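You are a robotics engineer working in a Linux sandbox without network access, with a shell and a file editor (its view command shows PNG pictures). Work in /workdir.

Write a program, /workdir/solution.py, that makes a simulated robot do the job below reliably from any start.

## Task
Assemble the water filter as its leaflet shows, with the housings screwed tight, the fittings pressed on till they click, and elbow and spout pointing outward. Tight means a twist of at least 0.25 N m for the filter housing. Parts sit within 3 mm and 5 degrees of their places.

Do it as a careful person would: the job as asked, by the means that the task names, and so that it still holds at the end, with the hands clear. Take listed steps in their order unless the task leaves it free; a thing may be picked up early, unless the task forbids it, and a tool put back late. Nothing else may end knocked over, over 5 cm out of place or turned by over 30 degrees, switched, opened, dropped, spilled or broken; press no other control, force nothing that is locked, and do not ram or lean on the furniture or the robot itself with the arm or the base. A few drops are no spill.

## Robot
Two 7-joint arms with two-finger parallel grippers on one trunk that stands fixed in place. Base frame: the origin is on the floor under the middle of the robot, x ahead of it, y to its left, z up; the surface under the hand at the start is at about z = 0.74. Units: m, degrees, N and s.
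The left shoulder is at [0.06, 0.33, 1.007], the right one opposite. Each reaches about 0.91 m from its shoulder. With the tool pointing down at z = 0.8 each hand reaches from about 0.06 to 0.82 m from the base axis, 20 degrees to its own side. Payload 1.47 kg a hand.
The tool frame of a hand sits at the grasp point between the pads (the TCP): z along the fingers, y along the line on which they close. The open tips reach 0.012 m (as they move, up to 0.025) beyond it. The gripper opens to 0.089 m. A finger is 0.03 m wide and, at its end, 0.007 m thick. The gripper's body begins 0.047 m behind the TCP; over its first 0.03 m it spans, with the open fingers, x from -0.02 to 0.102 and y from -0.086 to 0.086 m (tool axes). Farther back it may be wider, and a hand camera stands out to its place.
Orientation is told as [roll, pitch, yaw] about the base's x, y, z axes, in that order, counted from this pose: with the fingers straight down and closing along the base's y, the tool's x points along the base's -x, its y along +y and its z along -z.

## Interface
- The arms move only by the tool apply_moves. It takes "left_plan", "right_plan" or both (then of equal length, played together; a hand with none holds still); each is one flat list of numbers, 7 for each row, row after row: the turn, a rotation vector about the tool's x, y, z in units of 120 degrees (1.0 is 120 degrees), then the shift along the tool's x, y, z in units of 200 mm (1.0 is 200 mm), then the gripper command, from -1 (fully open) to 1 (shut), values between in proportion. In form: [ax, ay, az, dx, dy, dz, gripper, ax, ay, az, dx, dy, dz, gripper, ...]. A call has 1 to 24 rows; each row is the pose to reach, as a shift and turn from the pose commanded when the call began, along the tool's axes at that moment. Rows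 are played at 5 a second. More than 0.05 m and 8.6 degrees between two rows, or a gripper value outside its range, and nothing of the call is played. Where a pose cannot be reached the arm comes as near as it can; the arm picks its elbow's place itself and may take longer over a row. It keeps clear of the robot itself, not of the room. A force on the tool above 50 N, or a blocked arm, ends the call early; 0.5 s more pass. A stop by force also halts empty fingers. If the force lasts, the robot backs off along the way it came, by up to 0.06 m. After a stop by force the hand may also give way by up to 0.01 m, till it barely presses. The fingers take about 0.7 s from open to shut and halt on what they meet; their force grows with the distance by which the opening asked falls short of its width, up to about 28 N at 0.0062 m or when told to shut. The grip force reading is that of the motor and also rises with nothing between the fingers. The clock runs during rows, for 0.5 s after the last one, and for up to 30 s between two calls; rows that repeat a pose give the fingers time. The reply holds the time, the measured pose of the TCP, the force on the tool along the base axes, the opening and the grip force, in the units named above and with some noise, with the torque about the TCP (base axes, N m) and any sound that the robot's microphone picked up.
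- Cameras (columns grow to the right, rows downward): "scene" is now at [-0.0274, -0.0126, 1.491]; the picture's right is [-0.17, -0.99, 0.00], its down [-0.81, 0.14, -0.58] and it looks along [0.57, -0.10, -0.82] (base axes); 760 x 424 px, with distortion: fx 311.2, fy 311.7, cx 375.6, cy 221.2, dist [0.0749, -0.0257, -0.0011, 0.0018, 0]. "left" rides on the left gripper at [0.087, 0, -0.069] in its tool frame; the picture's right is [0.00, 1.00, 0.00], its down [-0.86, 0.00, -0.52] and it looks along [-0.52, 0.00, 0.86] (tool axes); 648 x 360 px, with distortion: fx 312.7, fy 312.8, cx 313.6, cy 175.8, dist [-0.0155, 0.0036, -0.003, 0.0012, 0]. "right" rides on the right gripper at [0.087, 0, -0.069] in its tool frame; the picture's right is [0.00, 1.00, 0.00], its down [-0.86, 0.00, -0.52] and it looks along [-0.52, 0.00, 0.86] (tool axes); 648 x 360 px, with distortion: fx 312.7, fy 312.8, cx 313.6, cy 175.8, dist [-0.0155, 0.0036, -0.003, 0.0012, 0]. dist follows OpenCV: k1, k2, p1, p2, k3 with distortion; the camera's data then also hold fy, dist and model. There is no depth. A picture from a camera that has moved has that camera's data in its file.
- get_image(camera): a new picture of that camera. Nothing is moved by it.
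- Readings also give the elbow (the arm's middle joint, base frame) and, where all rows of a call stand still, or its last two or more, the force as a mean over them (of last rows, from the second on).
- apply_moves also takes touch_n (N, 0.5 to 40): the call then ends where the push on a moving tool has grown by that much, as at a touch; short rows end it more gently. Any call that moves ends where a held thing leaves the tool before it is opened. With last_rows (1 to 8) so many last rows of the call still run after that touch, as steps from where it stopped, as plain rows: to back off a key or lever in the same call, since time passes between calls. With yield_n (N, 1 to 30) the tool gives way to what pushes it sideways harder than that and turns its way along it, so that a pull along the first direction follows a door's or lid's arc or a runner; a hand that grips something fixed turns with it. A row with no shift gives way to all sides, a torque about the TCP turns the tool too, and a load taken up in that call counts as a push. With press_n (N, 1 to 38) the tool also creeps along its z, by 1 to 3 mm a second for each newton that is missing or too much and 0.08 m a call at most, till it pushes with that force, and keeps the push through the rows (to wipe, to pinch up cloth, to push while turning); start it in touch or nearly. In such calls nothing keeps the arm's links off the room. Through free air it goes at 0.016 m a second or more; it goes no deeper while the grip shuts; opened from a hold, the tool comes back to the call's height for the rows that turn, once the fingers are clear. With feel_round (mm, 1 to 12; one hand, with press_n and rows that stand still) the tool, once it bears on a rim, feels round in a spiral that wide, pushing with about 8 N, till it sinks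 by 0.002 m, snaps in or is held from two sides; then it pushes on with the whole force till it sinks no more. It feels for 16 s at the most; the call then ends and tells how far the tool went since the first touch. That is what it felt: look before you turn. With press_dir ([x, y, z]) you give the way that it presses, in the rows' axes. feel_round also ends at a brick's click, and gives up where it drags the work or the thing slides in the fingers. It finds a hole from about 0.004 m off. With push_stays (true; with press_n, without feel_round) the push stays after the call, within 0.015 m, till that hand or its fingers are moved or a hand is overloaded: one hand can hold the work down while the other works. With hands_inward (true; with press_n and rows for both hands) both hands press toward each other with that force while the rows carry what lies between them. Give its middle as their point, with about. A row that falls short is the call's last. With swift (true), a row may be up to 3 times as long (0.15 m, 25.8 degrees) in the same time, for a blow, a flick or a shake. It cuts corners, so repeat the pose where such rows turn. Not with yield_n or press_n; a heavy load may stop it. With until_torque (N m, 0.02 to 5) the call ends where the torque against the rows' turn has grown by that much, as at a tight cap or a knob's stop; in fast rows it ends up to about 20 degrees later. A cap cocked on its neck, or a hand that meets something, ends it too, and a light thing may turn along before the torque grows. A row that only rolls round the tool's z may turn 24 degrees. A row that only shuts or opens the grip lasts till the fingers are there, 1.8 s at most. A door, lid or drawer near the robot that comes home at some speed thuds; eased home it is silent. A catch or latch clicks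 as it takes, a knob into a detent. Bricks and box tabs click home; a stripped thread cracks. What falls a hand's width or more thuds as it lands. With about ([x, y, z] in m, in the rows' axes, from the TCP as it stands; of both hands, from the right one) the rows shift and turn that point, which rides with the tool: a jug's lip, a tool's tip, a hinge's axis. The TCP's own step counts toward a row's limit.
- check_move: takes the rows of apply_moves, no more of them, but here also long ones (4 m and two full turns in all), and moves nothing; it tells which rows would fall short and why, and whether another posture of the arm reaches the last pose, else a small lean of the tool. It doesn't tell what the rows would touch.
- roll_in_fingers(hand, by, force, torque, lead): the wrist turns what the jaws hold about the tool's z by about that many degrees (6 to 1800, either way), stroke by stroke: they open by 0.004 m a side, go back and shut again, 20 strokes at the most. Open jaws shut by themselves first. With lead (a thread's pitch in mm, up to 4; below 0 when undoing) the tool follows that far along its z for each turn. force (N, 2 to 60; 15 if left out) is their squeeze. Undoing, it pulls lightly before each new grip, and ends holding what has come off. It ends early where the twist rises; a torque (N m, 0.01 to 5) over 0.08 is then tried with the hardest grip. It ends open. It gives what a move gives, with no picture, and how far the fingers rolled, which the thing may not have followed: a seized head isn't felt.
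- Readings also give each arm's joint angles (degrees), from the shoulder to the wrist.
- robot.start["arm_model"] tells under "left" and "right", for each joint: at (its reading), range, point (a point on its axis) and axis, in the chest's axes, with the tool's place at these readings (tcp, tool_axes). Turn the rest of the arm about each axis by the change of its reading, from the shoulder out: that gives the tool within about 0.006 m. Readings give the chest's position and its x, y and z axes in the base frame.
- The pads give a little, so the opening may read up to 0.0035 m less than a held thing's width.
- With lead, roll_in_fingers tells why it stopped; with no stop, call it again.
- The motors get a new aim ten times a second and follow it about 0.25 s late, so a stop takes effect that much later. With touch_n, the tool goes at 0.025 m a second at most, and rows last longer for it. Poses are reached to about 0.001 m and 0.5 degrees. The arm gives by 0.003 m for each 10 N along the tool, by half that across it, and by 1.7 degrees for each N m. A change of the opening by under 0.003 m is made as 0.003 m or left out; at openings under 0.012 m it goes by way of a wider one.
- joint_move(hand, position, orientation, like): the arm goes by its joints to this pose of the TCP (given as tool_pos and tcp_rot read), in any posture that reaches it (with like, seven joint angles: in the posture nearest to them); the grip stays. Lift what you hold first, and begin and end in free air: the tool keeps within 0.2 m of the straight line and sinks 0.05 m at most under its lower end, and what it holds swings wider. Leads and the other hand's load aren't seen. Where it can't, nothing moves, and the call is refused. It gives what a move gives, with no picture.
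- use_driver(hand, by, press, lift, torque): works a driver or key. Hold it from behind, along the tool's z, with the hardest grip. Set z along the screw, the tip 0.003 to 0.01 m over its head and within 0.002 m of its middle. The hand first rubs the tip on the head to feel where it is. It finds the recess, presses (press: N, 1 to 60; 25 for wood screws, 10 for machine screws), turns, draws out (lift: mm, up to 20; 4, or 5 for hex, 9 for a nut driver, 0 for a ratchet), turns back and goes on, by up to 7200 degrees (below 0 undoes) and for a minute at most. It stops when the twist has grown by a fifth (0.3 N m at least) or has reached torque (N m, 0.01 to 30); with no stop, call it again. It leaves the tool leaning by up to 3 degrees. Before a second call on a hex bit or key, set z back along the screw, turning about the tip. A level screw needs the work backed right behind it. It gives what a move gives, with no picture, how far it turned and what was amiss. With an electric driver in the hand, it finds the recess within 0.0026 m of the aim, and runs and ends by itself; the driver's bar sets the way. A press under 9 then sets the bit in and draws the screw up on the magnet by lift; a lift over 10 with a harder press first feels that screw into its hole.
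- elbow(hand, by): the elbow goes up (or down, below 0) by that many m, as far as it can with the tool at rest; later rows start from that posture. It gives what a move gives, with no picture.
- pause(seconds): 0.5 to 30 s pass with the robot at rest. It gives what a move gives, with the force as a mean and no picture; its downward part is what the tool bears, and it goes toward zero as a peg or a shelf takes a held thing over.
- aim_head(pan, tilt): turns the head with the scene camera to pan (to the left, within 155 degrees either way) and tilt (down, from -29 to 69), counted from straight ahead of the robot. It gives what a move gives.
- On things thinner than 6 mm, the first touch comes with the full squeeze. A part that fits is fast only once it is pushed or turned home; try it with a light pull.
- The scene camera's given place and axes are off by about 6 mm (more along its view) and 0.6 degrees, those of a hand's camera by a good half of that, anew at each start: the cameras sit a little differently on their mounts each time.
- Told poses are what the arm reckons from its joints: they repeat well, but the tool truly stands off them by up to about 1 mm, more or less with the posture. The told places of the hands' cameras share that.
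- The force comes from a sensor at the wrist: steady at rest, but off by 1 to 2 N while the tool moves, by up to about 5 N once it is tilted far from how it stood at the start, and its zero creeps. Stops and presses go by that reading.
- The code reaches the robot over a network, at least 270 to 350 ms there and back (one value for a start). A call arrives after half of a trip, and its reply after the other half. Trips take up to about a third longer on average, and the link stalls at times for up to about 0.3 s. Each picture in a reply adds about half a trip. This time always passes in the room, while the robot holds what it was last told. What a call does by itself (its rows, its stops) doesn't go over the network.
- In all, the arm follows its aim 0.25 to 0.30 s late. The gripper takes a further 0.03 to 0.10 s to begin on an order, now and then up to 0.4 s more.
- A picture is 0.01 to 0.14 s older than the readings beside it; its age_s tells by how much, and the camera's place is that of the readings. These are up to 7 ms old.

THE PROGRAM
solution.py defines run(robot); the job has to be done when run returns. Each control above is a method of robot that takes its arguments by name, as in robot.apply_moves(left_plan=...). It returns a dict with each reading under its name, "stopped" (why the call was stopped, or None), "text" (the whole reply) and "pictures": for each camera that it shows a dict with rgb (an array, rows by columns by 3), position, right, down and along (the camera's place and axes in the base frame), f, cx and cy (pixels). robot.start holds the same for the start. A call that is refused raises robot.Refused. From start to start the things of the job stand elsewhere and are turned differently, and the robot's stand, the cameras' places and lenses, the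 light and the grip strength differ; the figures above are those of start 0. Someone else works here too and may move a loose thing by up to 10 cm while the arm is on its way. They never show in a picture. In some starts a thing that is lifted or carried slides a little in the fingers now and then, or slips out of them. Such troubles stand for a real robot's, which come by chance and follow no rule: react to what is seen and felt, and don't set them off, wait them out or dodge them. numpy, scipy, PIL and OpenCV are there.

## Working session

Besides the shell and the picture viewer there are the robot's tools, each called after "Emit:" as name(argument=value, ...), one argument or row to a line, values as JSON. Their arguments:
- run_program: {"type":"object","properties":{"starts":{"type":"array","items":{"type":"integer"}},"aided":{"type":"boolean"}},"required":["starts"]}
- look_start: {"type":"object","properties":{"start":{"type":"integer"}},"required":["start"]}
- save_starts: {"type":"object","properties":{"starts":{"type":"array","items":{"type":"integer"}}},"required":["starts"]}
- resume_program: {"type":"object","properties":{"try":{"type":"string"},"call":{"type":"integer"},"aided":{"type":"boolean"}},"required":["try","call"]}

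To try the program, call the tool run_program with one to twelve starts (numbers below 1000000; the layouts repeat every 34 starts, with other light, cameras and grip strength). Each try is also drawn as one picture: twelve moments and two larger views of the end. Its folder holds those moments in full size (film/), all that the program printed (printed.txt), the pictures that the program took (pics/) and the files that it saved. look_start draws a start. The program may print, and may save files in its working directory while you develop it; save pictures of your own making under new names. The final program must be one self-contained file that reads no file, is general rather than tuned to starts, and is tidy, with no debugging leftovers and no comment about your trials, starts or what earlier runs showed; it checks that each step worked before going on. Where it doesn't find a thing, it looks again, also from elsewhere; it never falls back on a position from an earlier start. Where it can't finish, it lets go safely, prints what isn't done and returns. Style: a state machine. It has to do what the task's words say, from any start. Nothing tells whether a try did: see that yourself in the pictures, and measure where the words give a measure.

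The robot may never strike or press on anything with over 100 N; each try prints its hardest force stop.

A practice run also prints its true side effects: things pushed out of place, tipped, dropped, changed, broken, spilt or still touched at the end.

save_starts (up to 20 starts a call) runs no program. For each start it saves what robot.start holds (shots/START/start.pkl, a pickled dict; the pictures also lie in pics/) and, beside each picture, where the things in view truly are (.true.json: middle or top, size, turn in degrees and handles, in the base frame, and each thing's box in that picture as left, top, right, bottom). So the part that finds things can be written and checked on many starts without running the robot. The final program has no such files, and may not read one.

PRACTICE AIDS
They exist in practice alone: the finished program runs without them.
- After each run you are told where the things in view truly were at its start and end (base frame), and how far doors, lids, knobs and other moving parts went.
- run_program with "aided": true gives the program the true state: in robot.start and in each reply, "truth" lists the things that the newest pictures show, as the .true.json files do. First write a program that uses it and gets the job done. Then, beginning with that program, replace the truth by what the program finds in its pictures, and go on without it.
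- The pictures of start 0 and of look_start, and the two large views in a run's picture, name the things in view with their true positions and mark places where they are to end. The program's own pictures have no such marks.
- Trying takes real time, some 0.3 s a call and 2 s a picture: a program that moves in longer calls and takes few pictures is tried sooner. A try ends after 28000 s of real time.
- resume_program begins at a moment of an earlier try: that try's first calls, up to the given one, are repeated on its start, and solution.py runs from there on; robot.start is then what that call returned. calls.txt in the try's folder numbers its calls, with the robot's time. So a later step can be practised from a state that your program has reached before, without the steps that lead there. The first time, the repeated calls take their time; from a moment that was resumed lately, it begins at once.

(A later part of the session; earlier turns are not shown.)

```bash
cd /workdir && cat src/80_job.py
```

```text
# --------------------------------------------------------------------------------------------
# The state machine
# --------------------------------------------------------------------------------------------

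# For the left arm: the point looked at, the camera's distance, its azimuth and its lean.
OVERVIEWS = [((600, 380), 470, 30, 36), ((570, 370), 440, 82, 33), ((440, 300), 440, 180, 33),
             ((590, 160), 440, -90, 33), ((700, 90), 440, -60, 27)]
MOST_MISHAPS, MOST_VIEWS = 50, 24
EMPTY_WIDTH, SCREW_OPENING, PLUG_TIP = 2.5, 68.0, 102.0
SNUG, TIGHT, TIGHT_ENOUGH = 0.15, 0.5, 0.35  # twists in N m


@dataclass
class Screwing:
    """A housing that is being screwed on: the foot of its axis, the tool's pose at the start of
    a stroke as seen from there, the angle of a stroke, and the angle turned so far."""
    step: Step
    foot: np.ndarray
    grip: np.ndarray
    stroke: float
    turned: float = 0.0
    strokes: int = 0


class Job:
    """Each state is a method that does one thing, checks it, and returns the next state.

    survey -> decide, and from there by one of these ways back to decide:
        hunt
        inspect
        reach -> grasp -> carry -> align -> insert (-> press) -> release (-> check)
        reach -> shove
        replan -> carry -> ...
        tamp -> check
        straddle -> stroke <-> tighten -> withdraw
    or at last (give_up ->) finish.  A mishap in any state leads through `recover` to `decide`.
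    """

    def __init__(self, robot):
        self.robot, self.arms = robot, [Arm(robot, side) for side in ("left", "right")]
        self.arms[0].other, self.arms[1].other = self.arms[::-1]
        self.views = [View(arm.camera, robot.start["pictures"][arm.side], arm.width) for arm in self.arms]
        self.scene = self.foreman = self.task = self.screwing = None
        self.arm, self.way_out = self.arms[0], None  # the arm at work, and where it can draw back to
        self.as_taken = self.in_hand = None  # the held part's pose in the tool: as gripped, as last seen
        self.idle_force, self.tries = np.zeros(3), 0
        self.seated, self.secured = {}, set()  # the part of each step; those screwed or clicked on
        self.searched, self.rounds, self.misses, self.mishaps = defaultdict(list), Counter(), Counter(), 0
        self.inspected = None  # how things stood at the last inspection

    def run(self, state):
        while state:
            try:
                state = state()
            except (Mishap, self.robot.Refused) as mishap:
                self.mishaps += 1
                print(f"While in '{state.__name__}': {mishap}")
                state = self.recover if self.mishaps < MOST_MISHAPS + 10 else None
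        self.report()

    # ---- Helpers

    def is_seated(self, step):
        return step in self.seated and self.seated[step] in self.scene.mounted

    def is_done(self, step):
        return self.is_seated(step) and (step.kind not in ("housing", *FITTINGS) or self.seated[step] in self.secured)

    def open_steps(self):
        """The steps of the earliest stage that is not complete."""
        steps = [step for step in STEPS if not self.is_done(step)]
        return [step for step in steps if step.stage == steps[0].stage]

    def note_seated(self, step, body, sunk=0.0):
        self.scene.mount(body, raised(step.seat, -sunk))
        self.seated[step] = body

    def travel(self, arm, joints, opening=None):
        """Takes an arm to a posture by a free way, with the other arm parked.  The fingers close to
        a new opening before they leave, or open to it when they are there."""
        if np.abs(arm.other.joints - arm.other.parked).max() > 25 and joints is not arm.parked:
            self.travel(arm.other, arm.other.parked)
        self.arm, self.way_out, opening = arm, None, opening or arm.opening
        arm.set_opening(min(opening, arm.opening))
        spheres, loaded = hand_balls(round(arm.width)), self.scene.held is not None and arm is self.task.arm
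        if loaded:
            spheres = np.vstack([spheres, load_balls(self.scene.held.kind, self.in_hand)])
        stretches = Planner(self.scene, arm).stretches(joints, spheres, loaded)
        if stretches is None:
            raise Mishap(f"the {arm.side} arm has no free way")
        for posture, narrow in stretches:
            start = arm.pose
            if not narrow:
                arm.swing_to(posture)
            elif not arm.follow(arm.way_to(posture), touch_n=10):
                self.way_out = start
                raise Mishap(f"the {arm.side} hand met something on its way")
        arm.set_opening(opening)

    def view_of(self, target, distance, earlier):
        """A view of a point from another side than some earlier ones, or None if no hand gets there."""
        for arm in sorted(self.arms, key=lambda arm: span(arm, target)):
            move = Planner(self.scene, arm).best_view(target, distance, earlier)
            if np.isfinite(move.cost):
                self.travel(arm, move.joints)
                return arm.look()
        return None

    def lose(self, body):
        self.scene.lose(body)
        self.searched[body.kind], self.views = [], []

    def next_lookout(self, kind):
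        """The next place at which to look for a missing thing: the hints, then all over the table."""
        searched = self.searched[kind]
        sweep = grid((440, 660), self.scene.table[:, 1].mean() + np.arange(-480, 481, 240), [TABLE + 20])
        sweep = sweep[np.argsort(norm(sweep - searched[0]))] if searched else sweep
        places = [(hint, 70) for hint in self.scene.hints.get(kind, []) if len(searched) < 12] + [(place, 120) for place in sweep]
        return next((place for place, apart in places if all(norm((place - other)[:2]) > apart for other in searched)), None)

    def see_site(self, view, step, *but):
        """The pose of the base or the board as a close view of a seat on it shows it."""
        pose = self.scene.sight_base(view, step.seat, *but) if step in STEPS else self.scene.sight_holder(view, *but)
        if pose is None:
            self.lose(self.scene.site_of(step))
            raise Mishap(f"the {step.site} is not where it was")
        return pose

    def tool_at(self, height):
        """The tool pose that holds the part at a height over its goal."""
        return raised(self.task.goal, height) @ inverse(self.in_hand)

    def height(self):
        """How far the held part is over its goal."""
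        return (self.arm.pose @ self.in_hand - self.task.goal)[2] @ (*self.task.body.middle, 1)

    def mind_grip(self):
        if self.arm.width < EMPTY_WIDTH:
            raise Mishap(f"the {self.task.body.kind} slipped out of the fingers")

    # ---- Finding things

    def survey(self):
        """Looks over the table with both hand cameras and builds the model of it."""
        for arm in self.arms:
            arm.other.swing_to(arm.other.parked)
            for (x, y), distance, azimuth, lean in OVERVIEWS:
                arm.swing_to(arm.posture(looking_at((x, arm.sign * y, TABLE), distance, arm.sign * azimuth, lean)))
                self.views.append(arm.look())
        cameras = [arm.camera for arm in self.arms]
        for camera in cameras:
            own = [view for view in self.views if view.camera is camera]
            place_mount(camera, own)
            find_wood(camera, own)
        reconcile(self.views, cameras)
        for view in self.views:
            view.weigh_colours()
        self.scene = Scene(find_table(self.views))
        self.foreman = Foreman(self.scene, self.arms)
        self.scene.take_stock(self.views)
        return self.decide

    def hunt(self):
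        """Looks for a missing thing at one more place, from several sides."""
        kind, target = next((kind, place) for kind in self.scene.missing() if (place := self.next_lookout(kind)) is not None)
        self.searched[kind].append(target)
        for _ in range(3):
            eyes = [view.eye for view in self.views if norm(view.eye - target) < 480]
            if view := self.view_of(target, 420 if kind in FURNISHINGS else 330, eyes):
                self.views = [*self.views[1 - MOST_VIEWS:], view]
        if self.views:
            self.scene.take_stock(self.views)
        return self.decide

    def exposed(self):
        """The steps whose parts stand on the base with nothing yet to hold them."""
        topmost = {tuple(step.seat[:2, 3]): step for step in filter(self.is_seated, STEPS)}
        return [step for step in topmost.values() if step.kind in (*CARTRIDGES, "plug")]

    def inspect(self):
        """Makes sure that the cartridges and plugs are still in place before they are covered."""
        view, steps = None, self.exposed()
        for step in steps[1:] + steps[:1]:
            body = self.seated[step]
            if view is None or clearness(view, body, self.scene.without(body)) < 1.1:
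                view = self.view_of(body.centre, 280, [])
                if view is None:
                    continue
                self.see_site(view, step)
            if not self.scene.confirm(body, view, FREE / 2):
                self.lose(body)
                raise Mishap(f"the {body.kind} has left its seat")
        return self.decide

    # ---- Choosing

    def adopt(self, step):
        """Counts a part as seated if it is seen at the seat of a step."""
        seat = self.foreman.seat(step)
        for body in self.scene.loose():
            if body.kind == step.kind and step.kind not in FITTINGS:
                offset, lean = body.centre - point_of(seat, body.middle), tilt(body.pose)
                sunk = THREAD_DEPTH * (step.kind == "housing")
                if norm(offset[:2]) < 3 and -3 - sunk < offset[2] < 2.5 and min(lean, 180 - lean if step.kind in TWO_ENDED else lean) < 4:
                    self.note_seated(step, body, np.clip(-offset[2], 0, sunk))
                    return

    def decide(self):
        """Chooses what to do next."""
        def urgency(step):
            nearness = min(span(arm, self.foreman.seat(step)[:3, 3]) for arm in self.arms)
            return len(self.foreman.blockers(step)), step.kind != "spout", nearness

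        if self.mishaps >= MOST_MISHAPS:
            return self.give_up
        if self.scene.held:
            return self.replan
        missing = self.scene.missing()
        if any(self.next_lookout(kind) is not None for kind in missing):
            return self.hunt
        if "base" in missing:
            return self.search_again(["base"])
        for step in self.open_steps():
            if not self.is_seated(step):
                self.adopt(step)
        steps = sorted(self.open_steps(), key=urgency, reverse=True)
        if any(map(self.is_seated, steps)):
            return self.straddle
        if steps and steps[0].stage > 3 and self.inspected != (progress := (steps[0].stage, len(self.secured), self.mishaps)):
            self.inspected = progress
            return self.inspect
        # A part that was put on a seat and is missing may still be there.
        ready = [step for step in steps if step not in self.seated or step.kind not in missing]
        for step in ready:
            if task := self.foreman.tamping(step) or self.foreman.shoving(step, 4) or self.foreman.task_for(step):
                self.task = task
                return self.reach if task.plan.pick else self.tamp
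        for step in steps:
            rounds = self.rounds[step.kind]
            if task := self.foreman.making_room(step, rounds > 1) or rounds and self.foreman.shoving(step, 0):
                self.task = task
                return self.reach
        return self.search_again([step.kind for step in steps]) if steps else self.finish

    def search_again(self, kinds):
        """The state that looks afresh for the things of one of some kinds, if that is worth it."""
        kind = min(kinds, key=lambda kind: self.rounds[kind])
        self.rounds[kind] += 1
        if self.rounds[kind] > 3:
            return self.give_up
        if not self.scene.settle(kind):
            self.searched[kind] = []
            for body in self.scene.loose():
                if body.kind == kind:
                    self.lose(body)
        return self.decide

    def replan(self):
        """Chooses anew where to take the held part."""
        self.tries += 1
        self.foreman.spoiled[slant_of(self.task.plan.grasp)] += self.tries == 1
        grasp = self.task.plan.grasp._replace(tool=inverse(self.in_hand))
        step = self.task.step if self.task.step and self.scene.site_of(self.task.step) else None
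        task = self.foreman.task_with(self.task.arm, step, grasp, self.tries)
        if task is None or self.tries > 8:
            return self.lay_down
        self.task = task
        return self.carry

    # ---- Moving a part

    def reach(self):
        """Brings the hand over the part and makes sure that all is still as planned."""
        arm, body, plan = self.task.arm, self.task.body, self.task.plan
        self.foreman.barred.append(plan.pick.tool)
        self.travel(arm, plan.pick.joints, plan.grasp.opening)
        view, before = arm.look(), body.pose
        gone = [other for other in self.scene.vanished(view) if other is not body]
        gone += [] if self.scene.confirm(body, view, body.freedom * (1, 1, 0.25, 0.3, 0.3, 1)) else [body]
        for other in gone:
            self.lose(other)
        tool = body.pose @ inverse(before) @ plan.pick.tool
        if gone or not within(tool, plan.pick.tool, 6, 7):
            raise Mishap(f"things near the {body.kind} are not where they were")
        self.task.plan = plan._replace(pick=plan.pick._replace(tool=tool))
        return self.shove if plan.grasp.opening == SHUT else self.grasp

    def shove(self):
        """Pushes a part gently aside with the shut fingers.  Then it has to be found anew."""
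        arm, body, plan = self.task.arm, self.task.body, self.task.plan
        self.way_out = backed(plan.pick.tool, HOVER)
        arm.move(self.way_out)
        if arm.feel(plan.pick.tool, 4):
            arm.feel(plan.place.tool, 6, 3)
            self.foreman.forget_failures_at(body)
        self.lose(body)
        self.way_out = backed(arm.pose, HOVER)
        arm.move(self.way_out)
        return self.decide

    def grasp(self):
        """Closes the fingers on the part and lifts it.  For a ring the tips go down till they touch."""
        arm, body, plan = self.task.arm, self.task.body, self.task.plan
        self.way_out, self.views = backed(plan.pick.tool, HOVER), []
        arm.move(self.way_out)
        if body.kind == "ring":
            arm.feel(raised(plan.pick.tool, -3.5), 3)
        elif not arm.feel(plan.pick.tool, 5):
            arm.move(backed(arm.pose, 1))
        if not within(arm.pose, plan.pick.tool, 4.5, 3):
            raise Mishap(f"the hand met something on its way to the {body.kind}")
        arm.set_opening(0)
        if not -3.5 < arm.width - plan.grasp.width < 5:
            width = arm.width
            arm.set_opening(plan.grasp.opening)
            self.misses[body] += 1
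            if self.misses[body] > 1:
                self.lose(body)
            raise Mishap(f"the fingers closed to {width:.0f} mm on the {body.kind}")
        offset = (inverse(arm.pose) @ plan.pick.tool)[:3, 3] * (1, 0, 1)
        self.as_taken = self.in_hand = frame(origin=offset) @ inverse(plan.grasp.tool)
        self.way_out = raised(arm.pose, Planner(self.scene, arm).lift_for(body))
        self.scene.held, self.tries = body, 0
        if not arm.feel(self.way_out, 20):
            self.scene.held, self.way_out = None, backed(plan.pick.tool, HOVER)
            arm.feel(plan.pick.tool, 5)
            arm.set_opening(plan.grasp.opening)
            raise Mishap(f"the {body.kind} does not lift freely")
        self.mind_grip()
        self.foreman.barred.pop()
        return self.carry

    def carry(self):
        self.travel(self.task.arm, self.task.plan.place.joints)
        self.mind_grip()
        return self.align

    def sight(self, on_site):
        """Looks how the part lies in the hand and where its goal, given on its site, really is."""
        arm, task = self.arm, self.task
        view = arm.look()
        self.mind_grip()
        in_hand, has_slid = self.scene.sight_held(view, arm.pose, self.as_taken)
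        if in_hand is not None:
            self.in_hand, self.as_taken = in_hand, in_hand if has_slid else self.as_taken
        task.body.pose = arm.pose @ self.in_hand
        if task.step:
            task.goal = self.see_site(view, task.step, task.body) @ on_site
            if in_hand is None:
                raise Mishap(f"the {task.body.kind} is not seen in the fingers as it was taken")

    def align(self):
        """Lowers the part stop by stop, and by sight brings it exactly over its goal.  A housing
        that bears on the tip of the plug has its closed end down."""
        arm, task = self.arm, self.task
        self.way_out = arm.pose
        on_site = task.step and inverse(self.scene.site_of(task.step).pose) @ task.goal
        for number, height in enumerate(task.stops):
            if number and not arm.feel(self.tool_at(height), 5):
                if task.body.kind == "housing" and self.height() > PLUG_TIP:
                    self.as_taken = self.in_hand = self.in_hand @ END_FOR_END
                raise Mishap(f"the {task.body.kind} met something over its seat")
            for _ in range(3):
                self.sight(on_site)
                if not within(self.tool_at(height), arm.pose, 14, 10):
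                    raise Mishap(f"the {task.body.kind} has shifted in the fingers")
                settled = within(self.tool_at(height), arm.pose, 2.5, 2)
                arm.move(self.tool_at(height))
                if settled:
                    break
        arm.rest()
        self.idle_force, arm.clicked = arm.force, False
        return self.insert

    def insert(self):
        """Lowers the part until it bears, and feels for the way in if that is too soon."""
        arm, task = self.arm, self.task
        if arm.feel(self.tool_at(-3), 4, 1.6 if task.step else 5):
            arm.feel(self.tool_at(-9 if task.step else -25), 4)
        clicks = task.mounts and task.body.kind in FITTINGS
        caught = 9 if clicks else task.slack + 4
        if task.step and self.height() > caught:
            arm.push_down(10, 4, feel_round=4 + 2 * min(self.tries, 2))
        self.mind_grip()
        if task.step and not -6 < self.height() < caught:
            raise Mishap(f"the {task.body.kind} stops {self.height():.0f} mm over its place")
        return self.press if clicks else self.release

    def press(self):
        """Presses a fitting on until it clicks.  With no click heard, a light pull tells."""
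        arm = self.arm
        for force in (18, 26, 34):
            if not arm.clicked:
                arm.push_down(force, 10)
        if not arm.clicked:
            arm.unload(self.idle_force)
            if arm.feel(raised(arm.pose, 6), 5):
                raise Mishap(f"the {self.task.body.kind} did not click on")
        self.secured.add(self.task.body)
        return self.release

    def release(self):
        """Lets go and draws back."""
        arm, task = self.arm, self.task
        arm.unload(self.idle_force)
        self.scene.held, task.body.pose = None, task.goal
        task.body.freedom = FLAT if abs(task.goal[2, 2]) > 0.99 else FREE
        if task.mounts:
            self.note_seated(task.step, task.body)
        arm.set_opening(round(max(task.plan.grasp.width, arm.width) + LET_GO))
        self.way_out = backed(arm.pose, HOVER)
        arm.move(self.way_out)
        return self.decide if task.mounts and task.body.kind == "housing" else self.check

    def tamp(self):
        """Frees a ring that is caught on its collar.  One finger presses its high side onto the
        rim and wipes it off; then both go down beside the collar."""
        arm, task = self.task.arm, self.task
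        self.travel(arm, task.plan.place.joints, TAMP_OPENING)
        on_base, self.way_out, self.views = inverse(self.scene.base.pose) @ task.plan.place.tool, arm.pose, []
        tool = self.see_site(arm.look(), task.step) @ on_base
        start = tool @ shift(y=TAMP_DRAG * np.sign(tool[:3, 1] @ task.body.pose[:3, 2]))
        arm.move(raised(start, 28))
        arm.feel(raised(start, 9), 2.5, 1.6)
        arm.follow(blend(arm.pose, raised(tool, arm.pose[2, 3] - tool[2, 3] - 0.5), np.linspace(0, 1, 7)[1:]))
        arm.feel(tool, 9, 1.6)
        arm.move(raised(tool, HOVER))
        self.note_seated(task.step, task.body)
        return self.check

    def check(self):
        """Looks whether the part has stayed where it was put.  A ring often catches on its collar."""
        task, view = self.task, self.arm.look()
        self.way_out = None
        if task.mounts:
            self.see_site(view, task.step, task.body)
        body, goal, centre = task.body, task.body.pose, task.body.centre
        if task.mounts and body.kind == "ring":
            seen = self.scene.confirm(body, view, FREE / 2, RING_CAUGHT)
        else:
            seen = self.scene.confirm(body, view, FREE if task.mounts else body.freedom * (1, 1, 0.25, 0.3, 0.3, 1))
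        stayed = norm(body.centre - centre) < (4 if task.mounts else 10) and angle_between(body.pose[:3, 2], goal[:3, 2]) < 8
        if seen and not stayed and body.kind == "ring":
            self.scene.unmount(body)
        elif body not in self.secured and not (seen and stayed):
            self.lose(body)
            raise Mishap(f"the {body.kind} is not seen where it was put")
        elif task.mounts:
            self.note_seated(task.step, body)
        return self.decide

    # ---- Screwing a housing tight

    def straddle(self):
        """Brings the open fingers down on both sides of a housing's band."""
        step = next(filter(self.is_seated, self.open_steps()))
        housing, self.views = self.seated[step], []
        strokes, arm = min(((Planner(self.scene, arm).best_strokes(housing), arm) for arm in self.arms
                            if span(arm, housing.centre) < 860), key=lambda pair: pair[0].cost, default=(NO_MOVE, None))
        if not np.isfinite(strokes.cost):
            return self.give_up
        grip = frame(origin=-housing.pose[:3, 3]) @ strokes.tool
        self.travel(arm, arm.chain.descend(backed(strokes.tool, 40)[None], strokes.joints)[0][0], SCREW_OPENING)
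        self.see_site(arm.look(), step)
        self.screwing = Screwing(step, frame(origin=housing.pose[:3, 3]), grip, strokes.angle)
        tool = self.screwing.foot @ grip
        self.way_out = backed(tool, 40)
        arm.move(self.way_out)
        if not arm.feel(tool, 5) and not within(arm.pose, tool, 3, 3):
            raise Mishap("the hand met something on its way to the housing")
        return self.stroke

    def seize(self):
        """Shuts the fingers on the housing's band."""
        self.screwing.strokes += 1
        self.arm.set_opening(0)
        trouble = ("is not between the fingers" if abs(self.arm.width - 56) > 3.5 else
                   "turns without getting tight" if self.screwing.turned > 2400 or self.screwing.strokes > 100 else None)
        if trouble:
            self.arm.set_opening(SCREW_OPENING)
            self.lose(self.seated[self.screwing.step])
            raise Mishap(f"the housing {trouble}")

    def wind(self, angles, **options):
        """Turns the gripped housing clockwise down its thread.  False if it was stopped."""
        arm, screwing, before = self.arm, self.screwing, self.arm.pose
        room = max(0, screwing.foot[2, 3] - TABLE - screwing.step.seat[2, 3] + THREAD_DEPTH)
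        way = shift(z=-np.minimum(THREAD_PITCH * angles / 360, room)) @ turn(Z, -angles)
        unhindered = arm.follow(screwing.foot @ way @ inverse(screwing.foot) @ before, **options)
        motion = arm.pose @ inverse(before)
        angle = 90 - heading(motion @ turn(Z, 90))
        band = point_of(motion @ screwing.foot, (0, 0, 105))
        screwing.foot = shift(*band[:2], screwing.foot[2, 3] - min(THREAD_PITCH * angle / 360, room))
        screwing.turned += angle
        return unhindered

    def turn_back(self):
        """Opens the fingers and takes them round to the start of a stroke."""
        arm, screwing = self.arm, self.screwing
        arm.set_opening(SCREW_OPENING)
        angle = 90 - heading(arm.pose @ inverse(screwing.grip) @ turn(Z, 90))
        arm.follow(screwing.foot @ turn(Z, np.linspace(-angle, 0, 2 + int(abs(angle) / 8))[1:]) @ screwing.grip)

    def stroke(self):
        """Turns the housing by one stroke of the wrist, or until it resists."""
        self.seize()
        unhindered = self.wind(np.arange(7.5, self.screwing.stroke + 1, 7.5), until_torque=SNUG)
        self.turn_back()
        return self.stroke if unhindered else self.tighten

    def tighten(self):
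        """Turns the housing on in small steps, and reads the twist after each with the hand at rest."""
        arm, screwing, twists = self.arm, self.screwing, [0.0]
        arm.rest()
        idle = arm.twist_about(screwing.foot[:3, 3])
        self.seize()
        while twists[-1] < TIGHT and len(twists) < 16:
            self.wind(np.full(2, 2.0))
            twists.append(arm.twist_about(screwing.foot[:3, 3]) - idle)
        if max(twists) > TIGHT_ENOUGH and twists[-1] > SNUG:
            return self.withdraw
        self.turn_back()
        return self.tighten if twists[-1] > SNUG else self.stroke

    def withdraw(self):
        """Lets go of a tight housing and notes where the base has come to stand."""
        arm, step = self.arm, self.screwing.step
        self.secured.add(self.seated[step])
        self.note_seated(step, self.seated[step], THREAD_DEPTH)
        arm.set_opening(SCREW_OPENING)
        self.way_out = backed(arm.pose, 40)
        arm.move(self.way_out)
        self.see_site(arm.look(), step)
        return self.decide

    # ---- Trouble, and the end

    def recover(self):
        """Gets the hand into free air after a mishap, and notes if it has lost its part."""
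        arm, held = self.arm, self.scene and self.scene.held
        arm.rest(1.5)
        if held and arm.width < EMPTY_WIDTH:
            self.scene.held, held.pose = None, arm.pose @ self.in_hand
            self.lose(held)
            self.scene.hints[held.kind] = [np.r_[held.centre[:2], TABLE + 30]]
        elif not held and arm.opening == 0 and arm.width > EMPTY_WIDTH:
            arm.set_opening(min(FULL_OPENING, round(arm.width + LET_GO)))
        if self.way_out is not None:
            way_out, self.way_out = self.way_out, None
            arm.move(way_out)
        return self.decide if self.scene else self.survey

    def lay_down(self):
        """Lowers the held part gently just where it is, and lets go."""
        arm, held = self.task.arm, self.scene.held
        arm.feel(raised(arm.pose, TABLE - arm.pose[2, 3]), 4)
        arm.set_opening(min(FULL_OPENING, round(arm.width + LET_GO)))
        self.scene.held, held.pose, self.way_out = None, arm.pose @ self.in_hand, backed(arm.pose, HOVER)
        self.lose(held)
        arm.move(self.way_out)
        return self.decide

    def give_up(self):
        return self.lay_down if self.scene.held else self.finish

    def finish(self):
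        """Takes both hands clear of the work."""
        for arm in (self.arm, self.arm.other):
            if np.abs(arm.joints - arm.parked).max() > 25:
                self.travel(arm, arm.parked)

    def report(self):
        undone = [f"{step.kind} (stage {step.stage})" for step in STEPS if not self.is_done(step)]
        print("Not done: " + ", ".join(undone) if undone else "The filter is assembled.")


def run(robot):
    job = Job(robot)
    job.run(job.survey)
```

```bash
cd /workdir && cat src/20_shapes.py src/68_tasks.py
```

```text
# --------------------------------------------------------------------------------------------
# Shapes of the things on the table, each built of rods and slabs
# --------------------------------------------------------------------------------------------

TABLE, TABLE_SIZE = 740.0, (790, 1240)
Solid = namedtuple("Solid", "pose half is_round bore colour")


def rod(radius, bottom, top, colour, pose=np.eye(4), bore=0.0):
    return Solid(pose @ shift(z=(bottom + top) / 2), np.array([radius, radius, (top - bottom) / 2]), True, bore, colour)


def slab(length, width, bottom, top, colour, pose=np.eye(4)):
    return Solid(pose @ shift(z=(bottom + top) / 2), np.array([length, width, top - bottom]) / 2, False, 0.0, colour)


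def gap_to(solid, pose, points):
    """Signed distances of points from a solid that belongs to a body at this pose."""
    place = pose @ solid.pose
    local = np.abs((points - place[:3, 3]) @ place[:3, :3])
    if solid.is_round:
        radial = np.hypot(local[..., 0], local[..., 1])
        sides = [np.maximum(radial - solid.half[0], solid.bore - radial) if solid.bore else radial - solid.half[0],
                 local[..., 2] - solid.half[2]]
    else:
        sides = [local[..., i] - solid.half[i] for i in range(3)]
    return np.sqrt(sum(np.maximum(side, 0) ** 2 for side in sides)) + np.minimum(np.maximum.reduce(sides), 0)


def ray_entry(solid, pose, origin, directions):
    """How far along each direction a ray from the origin enters the solid; infinite on a miss."""
    place = pose @ solid.pose
    start, way = (origin - place[:3, 3]) @ place[:3, :3], directions @ place[:3, :3] + 1e-12
    ends = (np.array([-solid.half, solid.half]) - start)[:, None] / way
    enter, leave = ends.min(0), ends.max(0)
    if not solid.is_round:
        enter, leave = enter.max(1), leave.min(1)
        return np.where((enter < leave) & (leave > 0), enter, np.inf)
    square = np.sum(way[:, :2] ** 2, 1)
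    nearest = -(way[:, :2] @ start[:2]) / square
    miss = start[:2] @ start[:2] / square - nearest ** 2
    outer, inner = (np.sqrt(np.maximum(r ** 2 / square - miss, 0)) for r in (solid.half[0], solid.bore))
    enter, leave = np.maximum(enter[:, 2], nearest - outer), np.minimum(leave[:, 2], nearest + outer)
    enter = np.where(np.abs(enter - nearest) < inner, nearest + inner, enter)
    return np.where((enter < leave) & (leave > 0), enter, np.inf)


def skin(solid, spacing):
    """Points on the surface of a solid, in the frame of its body."""
    def steps(half):
        return np.linspace(-half, half, int(np.ceil(2 * half / spacing)) + 1)

    if solid.is_round:
        radius, height = solid.half[0], solid.half[2]
        rings = [(radius, z) for z in steps(height)]
        rings += [(r, z) for r in np.arange(radius - spacing, solid.bore, -spacing) for z in (-height, height)]
        points = np.vstack([circle(max(6, int(2 * np.pi * r / spacing))) * r + z * Z for r, z in rings])
    else:
        points = grid(*map(steps, solid.half))
        points = points[np.isclose(np.abs(points), solid.half).any(1)]
    return moved(solid.pose, points)


def hull(solid):
    """Points that span a solid, in the frame of its body."""
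    if solid.is_round:
        return moved(solid.pose, np.vstack([circle(24) + Z, circle(24) - Z]) * solid.half)
    return moved(solid.pose, grid(*[np.linspace(-half, half, 2 + int(half / 25)) for half in solid.half]))


def outline(solid, eye, spacing):
    """Points and directions of the edges that a solid may show to an eye, in its body's frame."""
    def steps(half):
        count = max(1, min(40, int(2 * half / spacing)))
        return ((np.arange(count) + 0.5) / count * 2 - 1) * half

    eye, pieces = point_of(inverse(solid.pose), eye), []
    if solid.is_round:
        radius, height = solid.half[0], solid.half[2]
        if height > 1:
            aside = np.degrees(np.arccos(min(1, radius / max(norm(eye[:2]), 1e-6))))
            for angle in azimuth_of(eye) + np.array([-aside, aside]):
                pieces.append((moved(turn(Z, angle), grid([radius], [0], steps(height))), Z))
        for r, z in itertools.product({radius, solid.bore} - {0}, (-height, height)):
            ring = circle(int(np.clip(2 * np.pi * r / spacing, 6, 60)))
            pieces.append((ring * r + z * Z, np.cross(Z, ring)))
    else:
        for axis in range(3):
            spans = [steps(half) if i == axis else (-half, half) for i, half in enumerate(solid.half)]
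            pieces.append((grid(*spans), np.eye(3)[axis]))
    points = np.vstack([points for points, _ in pieces])
    ways = np.vstack([np.broadcast_to(way, points.shape) for points, way in pieces])
    return moved(solid.pose, points), ways @ solid.pose[:3, :3].T


BASE_TOP = 36.0
COLLARS = [(-87, 32), (0, 32), (87, 32)]
STUDS = {"elbow": (-105, -50), "gauge": (-40, -50), "knob": (35, -50), "spout": (105, -50)}
STUD_HEIGHT = 14.0
SPOUT_HOLDER = shift(-10, -74, 8)
SPOUT_BEND = [rod(6, -6, 6, "chrome", shift(35, 0, 135) @ turn(Y, angle) @ shift(-35)) for angle in range(9, 180, 18)]

SHAPES = {
    "ring": [rod(28.4, 0, 5.4, "red", bore=23.7)],
    "sediment": [rod(18.8, 0, 100, "white")],
    "carbon": [rod(18.8, 0, 100, "black")],
    "resin": [rod(18.8, 0, 100, "orange")],
    "plug": [rod(17.7, 12, 16.2, "green"), rod(4.7, 0, 12, "green"), rod(7.6, 16.2, 30, "green")],
    "housing": [rod(26.1, 0, 93, "glass"), rod(28, 93, 115, "blue"), rod(26, 115, 124, "glass")],
    "gauge": [rod(17, 34, 34.3, "white"), rod(17, 21, 34, "chrome"), rod(8, 0, 21, "chrome")],
    "knob": [rod(13.7, 0, 24, "blue"), rod(4.5, -0.15, 0.05, "black")],
    "elbow": [rod(10, 0, 32, "grey"), rod(7.5, 6, 34, "grey", shift(z=23) @ turn(Y, 90))],
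    "spout": [rod(6, 30, 135, "chrome"), rod(10, 0, 30, "chrome"), *SPOUT_BEND, rod(6, 123, 135, "chrome", shift(70))],
    "base": [slab(279, 149, 0, BASE_TOP, "white"),
             *[rod(22.4, BASE_TOP, BASE_TOP + 19.3, "white", shift(*at), bore=20) for at in COLLARS],
             *[rod(17, BASE_TOP, BASE_TOP + 0.1, colour, shift(*at)) for colour, at in zip(("black", "orange"), COLLARS[1:])],
             *[rod(5, BASE_TOP, BASE_TOP + 26, "white", shift(*at)) for at in COLLARS],
             *[rod(radius, BASE_TOP, BASE_TOP + STUD_HEIGHT, "chrome", shift(*at))
               for radius, at in zip((4.5, 3.5, 4, 5), STUDS.values())]],
    "ring board": [slab(269, 239, 0, 8, "teal"), slab(32, 180, 8, 22, "teal", shift(-4.5)),
                   *[slab(7, 60, 8, 16, "teal", shift(x, y)) for x in (-104, -76) for y in (-87, 0, 87)]],
    "spout board": [slab(269, 239, 0, 8, "teal"), rod(13.7, 0, 26, "teal", SPOUT_HOLDER, bore=10.1),
                    *[rod(4, 8, 20, "teal", shift(-95, y)) for y in (-70, 0, 70)]],
    "leaflet": [slab(3, 430, 0, 318, "paper", turn(Y, 31.5)), slab(166, 430, 0, 2, "paper", shift(83))],
}
# From close up, a housing also shows its collars, its inner wall and the edges of its far side.
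CLOSE_UPS = {"housing": [rod(26.1, 13, 87, "clear"), rod(27.3, 0, 13, "clear"), rod(23.3, 0, 120, "clear"),
                         rod(27.3, 87, 120, "clear"), rod(24, 123.9, 124, "clear"), rod(28.1, 93, 115, "blue", bore=27)]}
FURNISHINGS = ("leaflet", "base", "ring board", "spout board")
FLAT, FREE = np.array([1.0, 1, 0, 0, 0, 1]), np.ones(6)


def whole_skin(solids):
    return np.vstack([skin(solid, 6 if max(solid.half) < 100 else 25) for solid in solids])


SKINS = {kind: whole_skin(solids) for kind, solids in SHAPES.items()}


class Body:
    """A thing in the robot's model of the table.  `freedom` tells along and about which axes
    its pose may be uncertain."""

    def __init__(self, kind, pose, solids=None, freedom=FREE):
        self.kind, self.pose = kind, pose
        self.freedom = FLAT if kind in FURNISHINGS else freedom
        self.solids = solids or SHAPES[kind]
        self.skin = whole_skin(self.solids) if solids else SKINS[kind]
        self.middle, self.half = (self.skin.max(0) + self.skin.min(0)) / 2, np.ptp(self.skin, axis=0) / 2
        self.reach = norm(self.skin - self.middle).max()

    def at(self, pose, freedom=None):
        """A copy of the body at another pose."""
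        other = copy.copy(self)
        other.pose, other.freedom = pose, self.freedom if freedom is None else freedom
        return other

    @property
    def centre(self):
        return point_of(self.pose, self.middle)

    @property
    def bottom(self):
        return moved(self.pose, self.skin)[:, 2].min()

    def faces(self, end):
        """Which points of the skin look along the body's axis, or against it."""
        return self.gap(moved(self.pose, self.skin + end * Z)) > 0.3

    def gap(self, points):
        return np.min([gap_to(solid, self.pose, points) for solid in self.solids], 0)

    def ball_gaps(self, balls, far):
        """The gap to each of an array of balls; those that are surely far off count as `far`."""
        boxed = np.abs((balls[..., :3] - self.centre) @ self.pose[:3, :3]) - self.half
        near = (boxed < (balls[..., 3:] + far)).all(-1)
        gaps = np.full(near.shape, float(far))
        gaps[near] = np.minimum(self.gap(balls[near][:, :3]) - balls[near][:, 3], far)
        return gaps

    def hides(self, eye, points):
        """Which of the points the body hides from an eye."""
        rays, hidden = unit(points - eye), np.zeros(len(points), bool)
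        near = norm(np.cross(rays, self.centre - eye)) < self.reach + 3
        if near.any():
            entry = np.min([ray_entry(solid._replace(half=solid.half - 0.1, bore=solid.bore and solid.bore + 0.1),
                                      self.pose, eye, rays[near]) for solid in self.solids if solid.colour != "clear"], 0)
            hidden[near] = entry < norm(points[near] - eye) - 0.3
        return hidden


# --------------------------------------------------------------------------------------------
# Choosing which arm moves which part, and where to
# --------------------------------------------------------------------------------------------

@dataclass
class Task:
    """A part to be moved: to the seat of a step or, with no step, to a free spot."""
    arm: "Arm"
    body: Body
    step: Step
    plan: Plan

    def __post_init__(self):
        self.mounts = self.step in STEPS
        self.slack = self.step.slack if self.step else rest_slack(self.body.kind)
        self.stops = self.step.stops if self.step else (LIFT + self.slack,)
        self.goal = raised(self.plan.place.tool, -self.slack) @ inverse(self.plan.grasp.tool)


def span(arm, *points):
    """How far out an arm has to reach for the farthest of some points."""
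    return np.max([norm((point - arm.chain.shoulder)[..., :2]) for point in points], 0)


class Foreman:
    """Finds the next task for a step.  `barred` holds tool poses at which a grasp went wrong, and
    `spoiled` counts the slants of grasp with which a part then did not go into its seat."""

    def __init__(self, scene, arms):
        self.scene, self.arms, self.barred = scene, arms, []
        self.spoiled, self.detours, self.tampings, self.shoves = Counter(), Counter(), Counter(), Counter()

    def seat(self, step):
        return self.scene.site_of(step).pose @ step.seat

    def nearest_arm(self, point):
        return min(self.arms, key=lambda arm: span(arm, point))

    def seat_goals(self, step):
        return Goals(raised(self.seat(step), step.slack) @ seat_spins(step), 0.0, step.stops[0] - step.slack, True)

    def spot_goals(self, body, stance, arm, step):
        """Poses of a part in a stance at free spots where an arm can set it down, and from which it
        can best be taken again, on to the seat of a step if there is one."""
        placer = self.nearest_arm(self.seat(step)[:3, 3]) if step else arm
        poses, room = self.scene.free_places(body, stance)
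        cost = np.where(room > 25, (np.maximum(80 - room, 0) / 25) ** 2, np.inf)
        cost += (np.maximum(self.scene.table[0, 0] + 110 - poses[..., 0, 3], 0) / 40) ** 2
        cost[(norm(poses[..., :2, 3] - body.centre[:2]) < 100) & (step is None)] = np.inf
        for one in (arm, placer):
            cost += (np.maximum(np.abs(span(one, poses[..., :3, 3]) - 490) - 90, 0) / 60) ** 2
        goals = []
        for column, costs in zip(poses.swapaxes(0, 1), cost.T):
            for _ in range(5):
                if np.isfinite(costs.min()):
                    goals.append(column[costs.argmin()])
                    costs[norm(column[:, :3, 3] - goals[-1][:3, 3]) < 80] = np.inf
        goals, planner = np.reshape(goals, (-1, 4, 4)), Planner(self.scene, placer)
        ease = np.minimum(planner.rate_rests(body, goals, planner.rate_slants(body, self.seat_goals(step)) if step else {}), 30)
        return Goals(raised(goals, rest_slack(body.kind)), np.sqrt(1 + ease - ease.min(initial=30)) - 1, LIFT, False)

    def is_covered(self, body):
        """Whether lifting a part would push another one."""
        points = moved(raised(body.pose, np.array([0, 6, 15, 30])), body.skin)
        gaps = [other.gap(points).min(1) for other in self.scene.loose() if other is not body]
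        return any(gap[1:].min() < min(-2.5, gap[0] - 1) for gap in gaps)

    def blockers(self, step):
        """The loose parts that lie in the way into the seat of a step."""
        points = moved(raised(self.seat(step), np.arange(0, step.stops[0], 7)), SKINS[step.kind])
        return [other for other in self.scene.loose() if other.gap(points).min() < 0.5]

    def holder_takes(self, body):
        return body.kind == "spout" and self.scene.site_of(INTO_HOLDER) and set(self.blockers(INTO_HOLDER)) <= {body}

    def direct(self, step, bodies, limit=np.inf):
        """The easiest way to take one of some parts straight to the seat of a step."""
        seat, best = self.seat(step)[:3, 3], None
        for body, arm in sorted(itertools.product(bodies, self.arms), key=lambda pair: span(pair[1], pair[0].centre, seat)):
            if span(arm, body.centre, seat) > 900 or best and limit < 4:
                break
            plan = Planner(self.scene, arm).best_plan(body, self.seat_goals(step), self.barred, self.spoiled, limit)
            if plan:
                best, limit = Task(arm, body, step, plan), plan.cost - 0.3
        return best

    def set_aside(self, body, step):
        """Ways to set a part down: in its holder, or at a free spot in each of its stances."""
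        if self.holder_takes(body) and tilt(body.pose) > 10 and (task := self.direct(INTO_HOLDER, [body])):
            yield task
        for stance in stances(body):
            for arm in sorted(self.arms, key=lambda arm: span(arm, body.centre)):
                plan = span(arm, body.centre) < 950 and Planner(self.scene, arm).best_plan(
                    body, self.spot_goals(body, stance, arm, step), self.barred, Counter(), np.inf)
                if plan:
                    yield Task(arm, body, None, plan)
                    break

    def detour(self, step, bodies, limit):
        """A way to set a part down so that it is then easier to take to its seat.  With no limit
        to the cost, a way that only brings it into a handier pose will do."""
        handier = None
        for body in bodies:
            for task in self.set_aside(body, step):
                before, body.pose = body.pose, task.goal
                onward = self.direct(step, [body], limit - 3 - task.plan.cost / 4)
                body.pose = before
                if onward:
                    return task
                if limit == np.inf and self.detours[body] < 2 and not handier:
                    handier = task
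        return handier

    def clearing(self, bodies):
        """A way to move the first of some parts that can be moved out of the way."""
        for body in bodies:
            if self.detours[body] < 3 and not self.is_covered(body):
                for task in self.set_aside(body, None):
                    return task
        return None

    def making_room(self, step, even_spout):
        """A way to move aside a loose part that lies near the seat of a step or near a part for it."""
        def distance(other):
            places = [body.centre for body in self.scene.loose() if body.kind == step.kind and body is not other]
            return other.gap(np.array([self.seat(step)[:3, 3], *places])).min()

        near = [other for other in self.scene.loose() if (even_spout or other.kind != "spout") and distance(other) < 130]
        return self.counted(step, self.clearing(sorted(near, key=distance))) if self.detours[step] < 8 else None

    def failures_at(self, body):
        """For each grasp that went wrong, whether it was near a part."""
        return [norm(tool[:3, 3] - body.centre) < body.reach + 35 for tool in self.barred]

    def forget_failures_at(self, body):
        self.barred = [tool for tool, near in zip(self.barred, self.failures_at(body)) if not near]

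    def shoving(self, step, failures):
        """A way to push a part aside that is for a step or in its way, if its grasp has failed so often."""
        blockers = self.blockers(step)
        for body in [*blockers, *(body for body in self.scene.loose() if body.kind == step.kind and body not in blockers)]:
            for arm in sorted(self.arms, key=lambda arm: span(arm, body.centre)):
                if sum(self.failures_at(body)) >= failures and self.shoves[body.kind] < 6 and span(arm, body.centre) < 1000:
                    plan = Planner(self.scene, arm).best_shove(body, self.shoves.total())
                    if np.isfinite(plan.cost):
                        self.shoves[body.kind] += 1
                        return Task(arm, body, None, plan)
        return None

    def counted(self, step, detour):
        if detour:
            self.detours.update([step, detour.body])
        return detour

    def task_for(self, step):
        """The task that takes a part to the seat of a step, or else one that helps toward it."""
        blockers = self.blockers(step)
        bodies = [body for body in blockers or self.scene.loose() if body.kind == step.kind]
        if len(blockers) > min(1, len(bodies)):
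            return self.counted(step, self.clearing(blockers))
        free = sorted((body for body in bodies if not self.is_covered(body)), key=lambda body: self.scene.base.gap(body.centre))
        strays = [body for body in free if self.scene.base.gap(body.centre) < body.reach]
        task = strays and self.direct(step, strays) or self.direct(step, free)
        if task and (task.plan.cost < 8 or self.detours[step]) or self.detours[step] > 7:
            return task
        return self.counted(step, self.detour(step, free, task.plan.cost if task else np.inf)) or task

    def task_with(self, arm, step, grasp, tries):
        """What to do with the held part after some tries: take it to the seat of a step or to its
        holder, or set it down in a stance or, at last, just as it hangs."""
        def choices():
            seat = [(step, self.seat_goals(step))] if step and not self.blockers(step) else []
            yield from seat if tries < 2 else []
            yield from [(INTO_HOLDER, self.seat_goals(INTO_HOLDER))] if tries < 4 and self.holder_takes(body) else []
            for stance in stances(body):
                yield None, self.spot_goals(body, stance, arm, step)
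            yield from seat if tries < 5 else []
            yield None, self.spot_goals(body, lowered(body, turn(Z, np.arange(0, 360, 30)) @ arm.pose @ inverse(grasp.tool)), arm, None)

        body, planner = self.scene.held, Planner(self.scene, arm)
        for chosen, goals in choices():
            place = planner.best_place(body, grasp, goals, arm.joints)
            if np.isfinite(place.cost):
                return Task(arm, body, chosen, Plan(place.cost, grasp, None, place))
        return None

    def tamping(self, step):
        """A way to push down a ring that is caught on its collar, with a finger on either side."""
        seat, best = self.seat(step)[:3, 3], None
        for ring in self.blockers(step) if step.kind == "ring" and self.tampings[step] < 6 else []:
            if ring.kind == "ring" and norm((ring.centre - seat)[:2]) < 8:
                downhill = 30 * ring.pose[:3, 2] + ring.centre - seat
                for arm, lean, aside in itertools.product(self.arms, (0, 12, -12, 24, -24), (0, 20, -20, 40, -40)):
                    tool = turn(Y, lean) @ TOOL_DOWN @ shift(x=13 * np.sign(lean), z=-tip_depth(TAMP_OPENING))
                    grasp = Grasp(tool, TAMP_OPENING, TAMP_OPENING, 0)
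                    poses = frame(origin=seat + 6.5 * Z) @ turn(Z, azimuth_of(downhill) + aside + np.array([90, 270]))
                    place = Planner(self.scene, arm).best_place(ring, grasp, Goals(poses, 0.0, LIFT, False), arm.joints)
                    cost = place.cost + abs(aside) / 20 + abs(lean) / 12
                    if cost < (best.plan.cost if best else np.inf):
                        best = Task(arm, ring, step, Plan(cost, grasp, None, place))
        self.tampings[step] += best is not None
        return best
```

```bash
cd /workdir && sed -n 270,350p runs/038_start253/trace.txt | cut -c1-220
```

```text
  1032 s call 431 snap 135 hunt missing ['spout board', 'spout', 'elbow']
     find spout board True [ 510.  -402.5  757. ] sup 0.00 match 0.00 
     find spout True [ 428.7 -379.7  808.7] sup 0.32 match 0.31 
     find elbow False [484  71 766 492  97 753 471  27 780 465   9 791 471  26 780] sup 0.56 match 0.30 
     cpu 7 s
  1045 s call 440 snap 136 decide 
  1045 s call 440 snap 137 inspect 
  1045 s call 440 snap 138 decide 
== right spout step 16 cost 5.5 lean 23/45 w12 at [ 428.7 -379.7  808.7] tilt 62
  1045 s call 440 snap 139 reach 
     confirm spout True sup 0.43 match 0.47 [-0.2  0.3 -0. ] [ 0.   0.1 -0.4] 
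  1065 s call 445 snap 140 grasp 
  1076 s call 449 snap 141 carry  w 12.0
     route room 35 2
  1080 s call 451 snap 142 align 
     held sup 0.85 0.82  [ 1.3 -0.   0.5] [ 0.2  0.7 -0.2]  log 453
     holder sup 0.65 [-0.8 -1.2  0.6] log 453
     held sup 0.85 0.83  [ 1.2 -0.2  0.4] [ 0.2  0.8 -0.2]  log 457
     holder sup 0.90 [-0.5 -0.7  1.1] log 457
  1090 s call 459 snap 143 insert 
     ! 460 apply_moves {'touch_n': 4} ['stopped in row 6 (right hand): the force on the tool changed by as much as was asked']
     ! 461 apply_moves {'press_n': 10, 'feel_round': 4} ['the right tool went since the first touch: [-0.0007, 0.0, -0.0009]']
     {'press_n': 10, 'feel_round': 4} turned 0 moved [-0.5 -0.1 -1.1] F [-0.6 -0.6  6.5] Tz -0.15 w 12.0
While in 'insert': the spout stops 24 mm over its place
  1109 s call 461 snap 144 recover 
  1113 s call 463 snap 145 decide 
  1113 s call 463 snap 146 replan 
== right spout step 16 cost 1.3 lean -/46 w12 at [ 516.9 -506.3  868.7] tilt 0
  1113 s call 463 snap 147 carry  w 12.0
  1114 s call 464 snap 148 align 
     held sup 0.83 0.82  [ 0.6 -0.1  0.3] [ 0.1  0.5 -0.1]  log 466
     holder sup 0.61 [-0.7 -1.1  0.5] log 466
     held sup 0.86 0.84  [0.7 0.1 0.3] [ 0.2  0.6 -0.2]  log 470
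     holder sup 0.88 [ 0.1 -0.8  1. ] log 470
  1124 s call 472 snap 149 insert 
     ! 473 apply_moves {'touch_n': 4} ['stopped in row 8 (right hand): the force on the tool changed by as much as was asked']
     ! 474 apply_moves {'press_n': 10, 'feel_round': 6} ['the right tool went since the first touch: [-0.0038, 0.0017, -0.0151]', 'stopped in row 4 (right hand): it sank and bears again, or is held from two sides']
     {'press_n': 10, 'feel_round': 6} turned -1 moved [ -3.4   1.9 -15.1] F [ 0.3 -1.2  6.2] Tz -0.07 w 12.0
  1142 s call 474 snap 150 release height 10.1 F [ 0.1 -0.2  7.5] w 12.0
  1146 s call 477 snap 151 check 
     confirm spout True sup 0.43 match 0.03 [-1.3  1.7  0. ] [ 0.  -0.   0.2] 
  1147 s call 479 snap 152 decide 
  1147 s call 479 snap 153 inspect 
  1147 s call 479 snap 154 decide 
== right spout step 15 cost 1.1 lean 0/0 w12 at [ 516.8 -504.2  837.3] tilt 0
  1147 s call 479 snap 155 reach 
     route room 35 2
     confirm spout True sup 0.28 match 0.06 [-1.3 -0.8  0. ] [-0.  -0.   1.4] 
  1160 s call 487 snap 156 grasp 
     ! 489 apply_moves {'touch_n': 5} ['stopped in row 7 (right hand): the force on the tool changed by as much as was asked']
While in 'grasp': the hand met something on its way to the spout
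  1165 s call 490 snap 157 recover 
  1168 s call 492 snap 158 decide 
  1168 s call 492 snap 159 inspect 
  1168 s call 492 snap 160 decide 
== right spout step 15 cost 1.1 lean 0/0 w12 at [ 515.5 -505.1  837.3] tilt 0
  1168 s call 492 snap 161 reach 
     confirm spout True sup 0.28 match 0.08 [ 0.1 -0.1  0. ] [-0.   0.   0.3] 
  1172 s call 495 snap 162 grasp 
     ! 497 apply_moves {'touch_n': 5} ['stopped in row 4 (right hand): the force on the tool changed by as much as was asked']
While in 'grasp': the hand met something on its way to the spout
  1176 s call 498 snap 163 recover 
  1180 s call 500 snap 164 decide 
  1180 s call 500 snap 165 inspect 
  1180 s call 500 snap 166 decide 
== right spout step 15 cost 1.5 lean 15/15 w12 at [ 515.6 -505.2  837.3] tilt 0
  1180 s call 500 snap 167 reach 
     route room 35 2
     confirm spout True sup 0.30 match 0.22 [0.2 0.5 0. ] [-0.  -0.  -0.4] 
  1188 s call 506 snap 168 grasp 
     ! 508 apply_moves {'touch_n': 5} ['stopped in row 17 (right hand): the force on the tool changed by as much as was asked']
While in 'grasp': the hand met something on its way to the spout
  1195 s call 509 snap 169 recover 
  1199 s call 511 snap 170 decide 
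  1199 s call 511 snap 171 inspect 
  1199 s call 511 snap 172 decide 
== right spout ASIDE [ 531.7 -535.1  747.5] tilt 0 cost 5.9 lean 43/43 w2 at [ 515.8 -504.7  837.3] tilt 0
  1199 s call 511 snap 173 reach 
     confirm spout False sup 0.21 match 0.16 [0. 0. 0.] [ 0. -0. -0.] 
While in 'reach': things near the spout are not where they were
  1211 s call 516 snap 174 recover 
```

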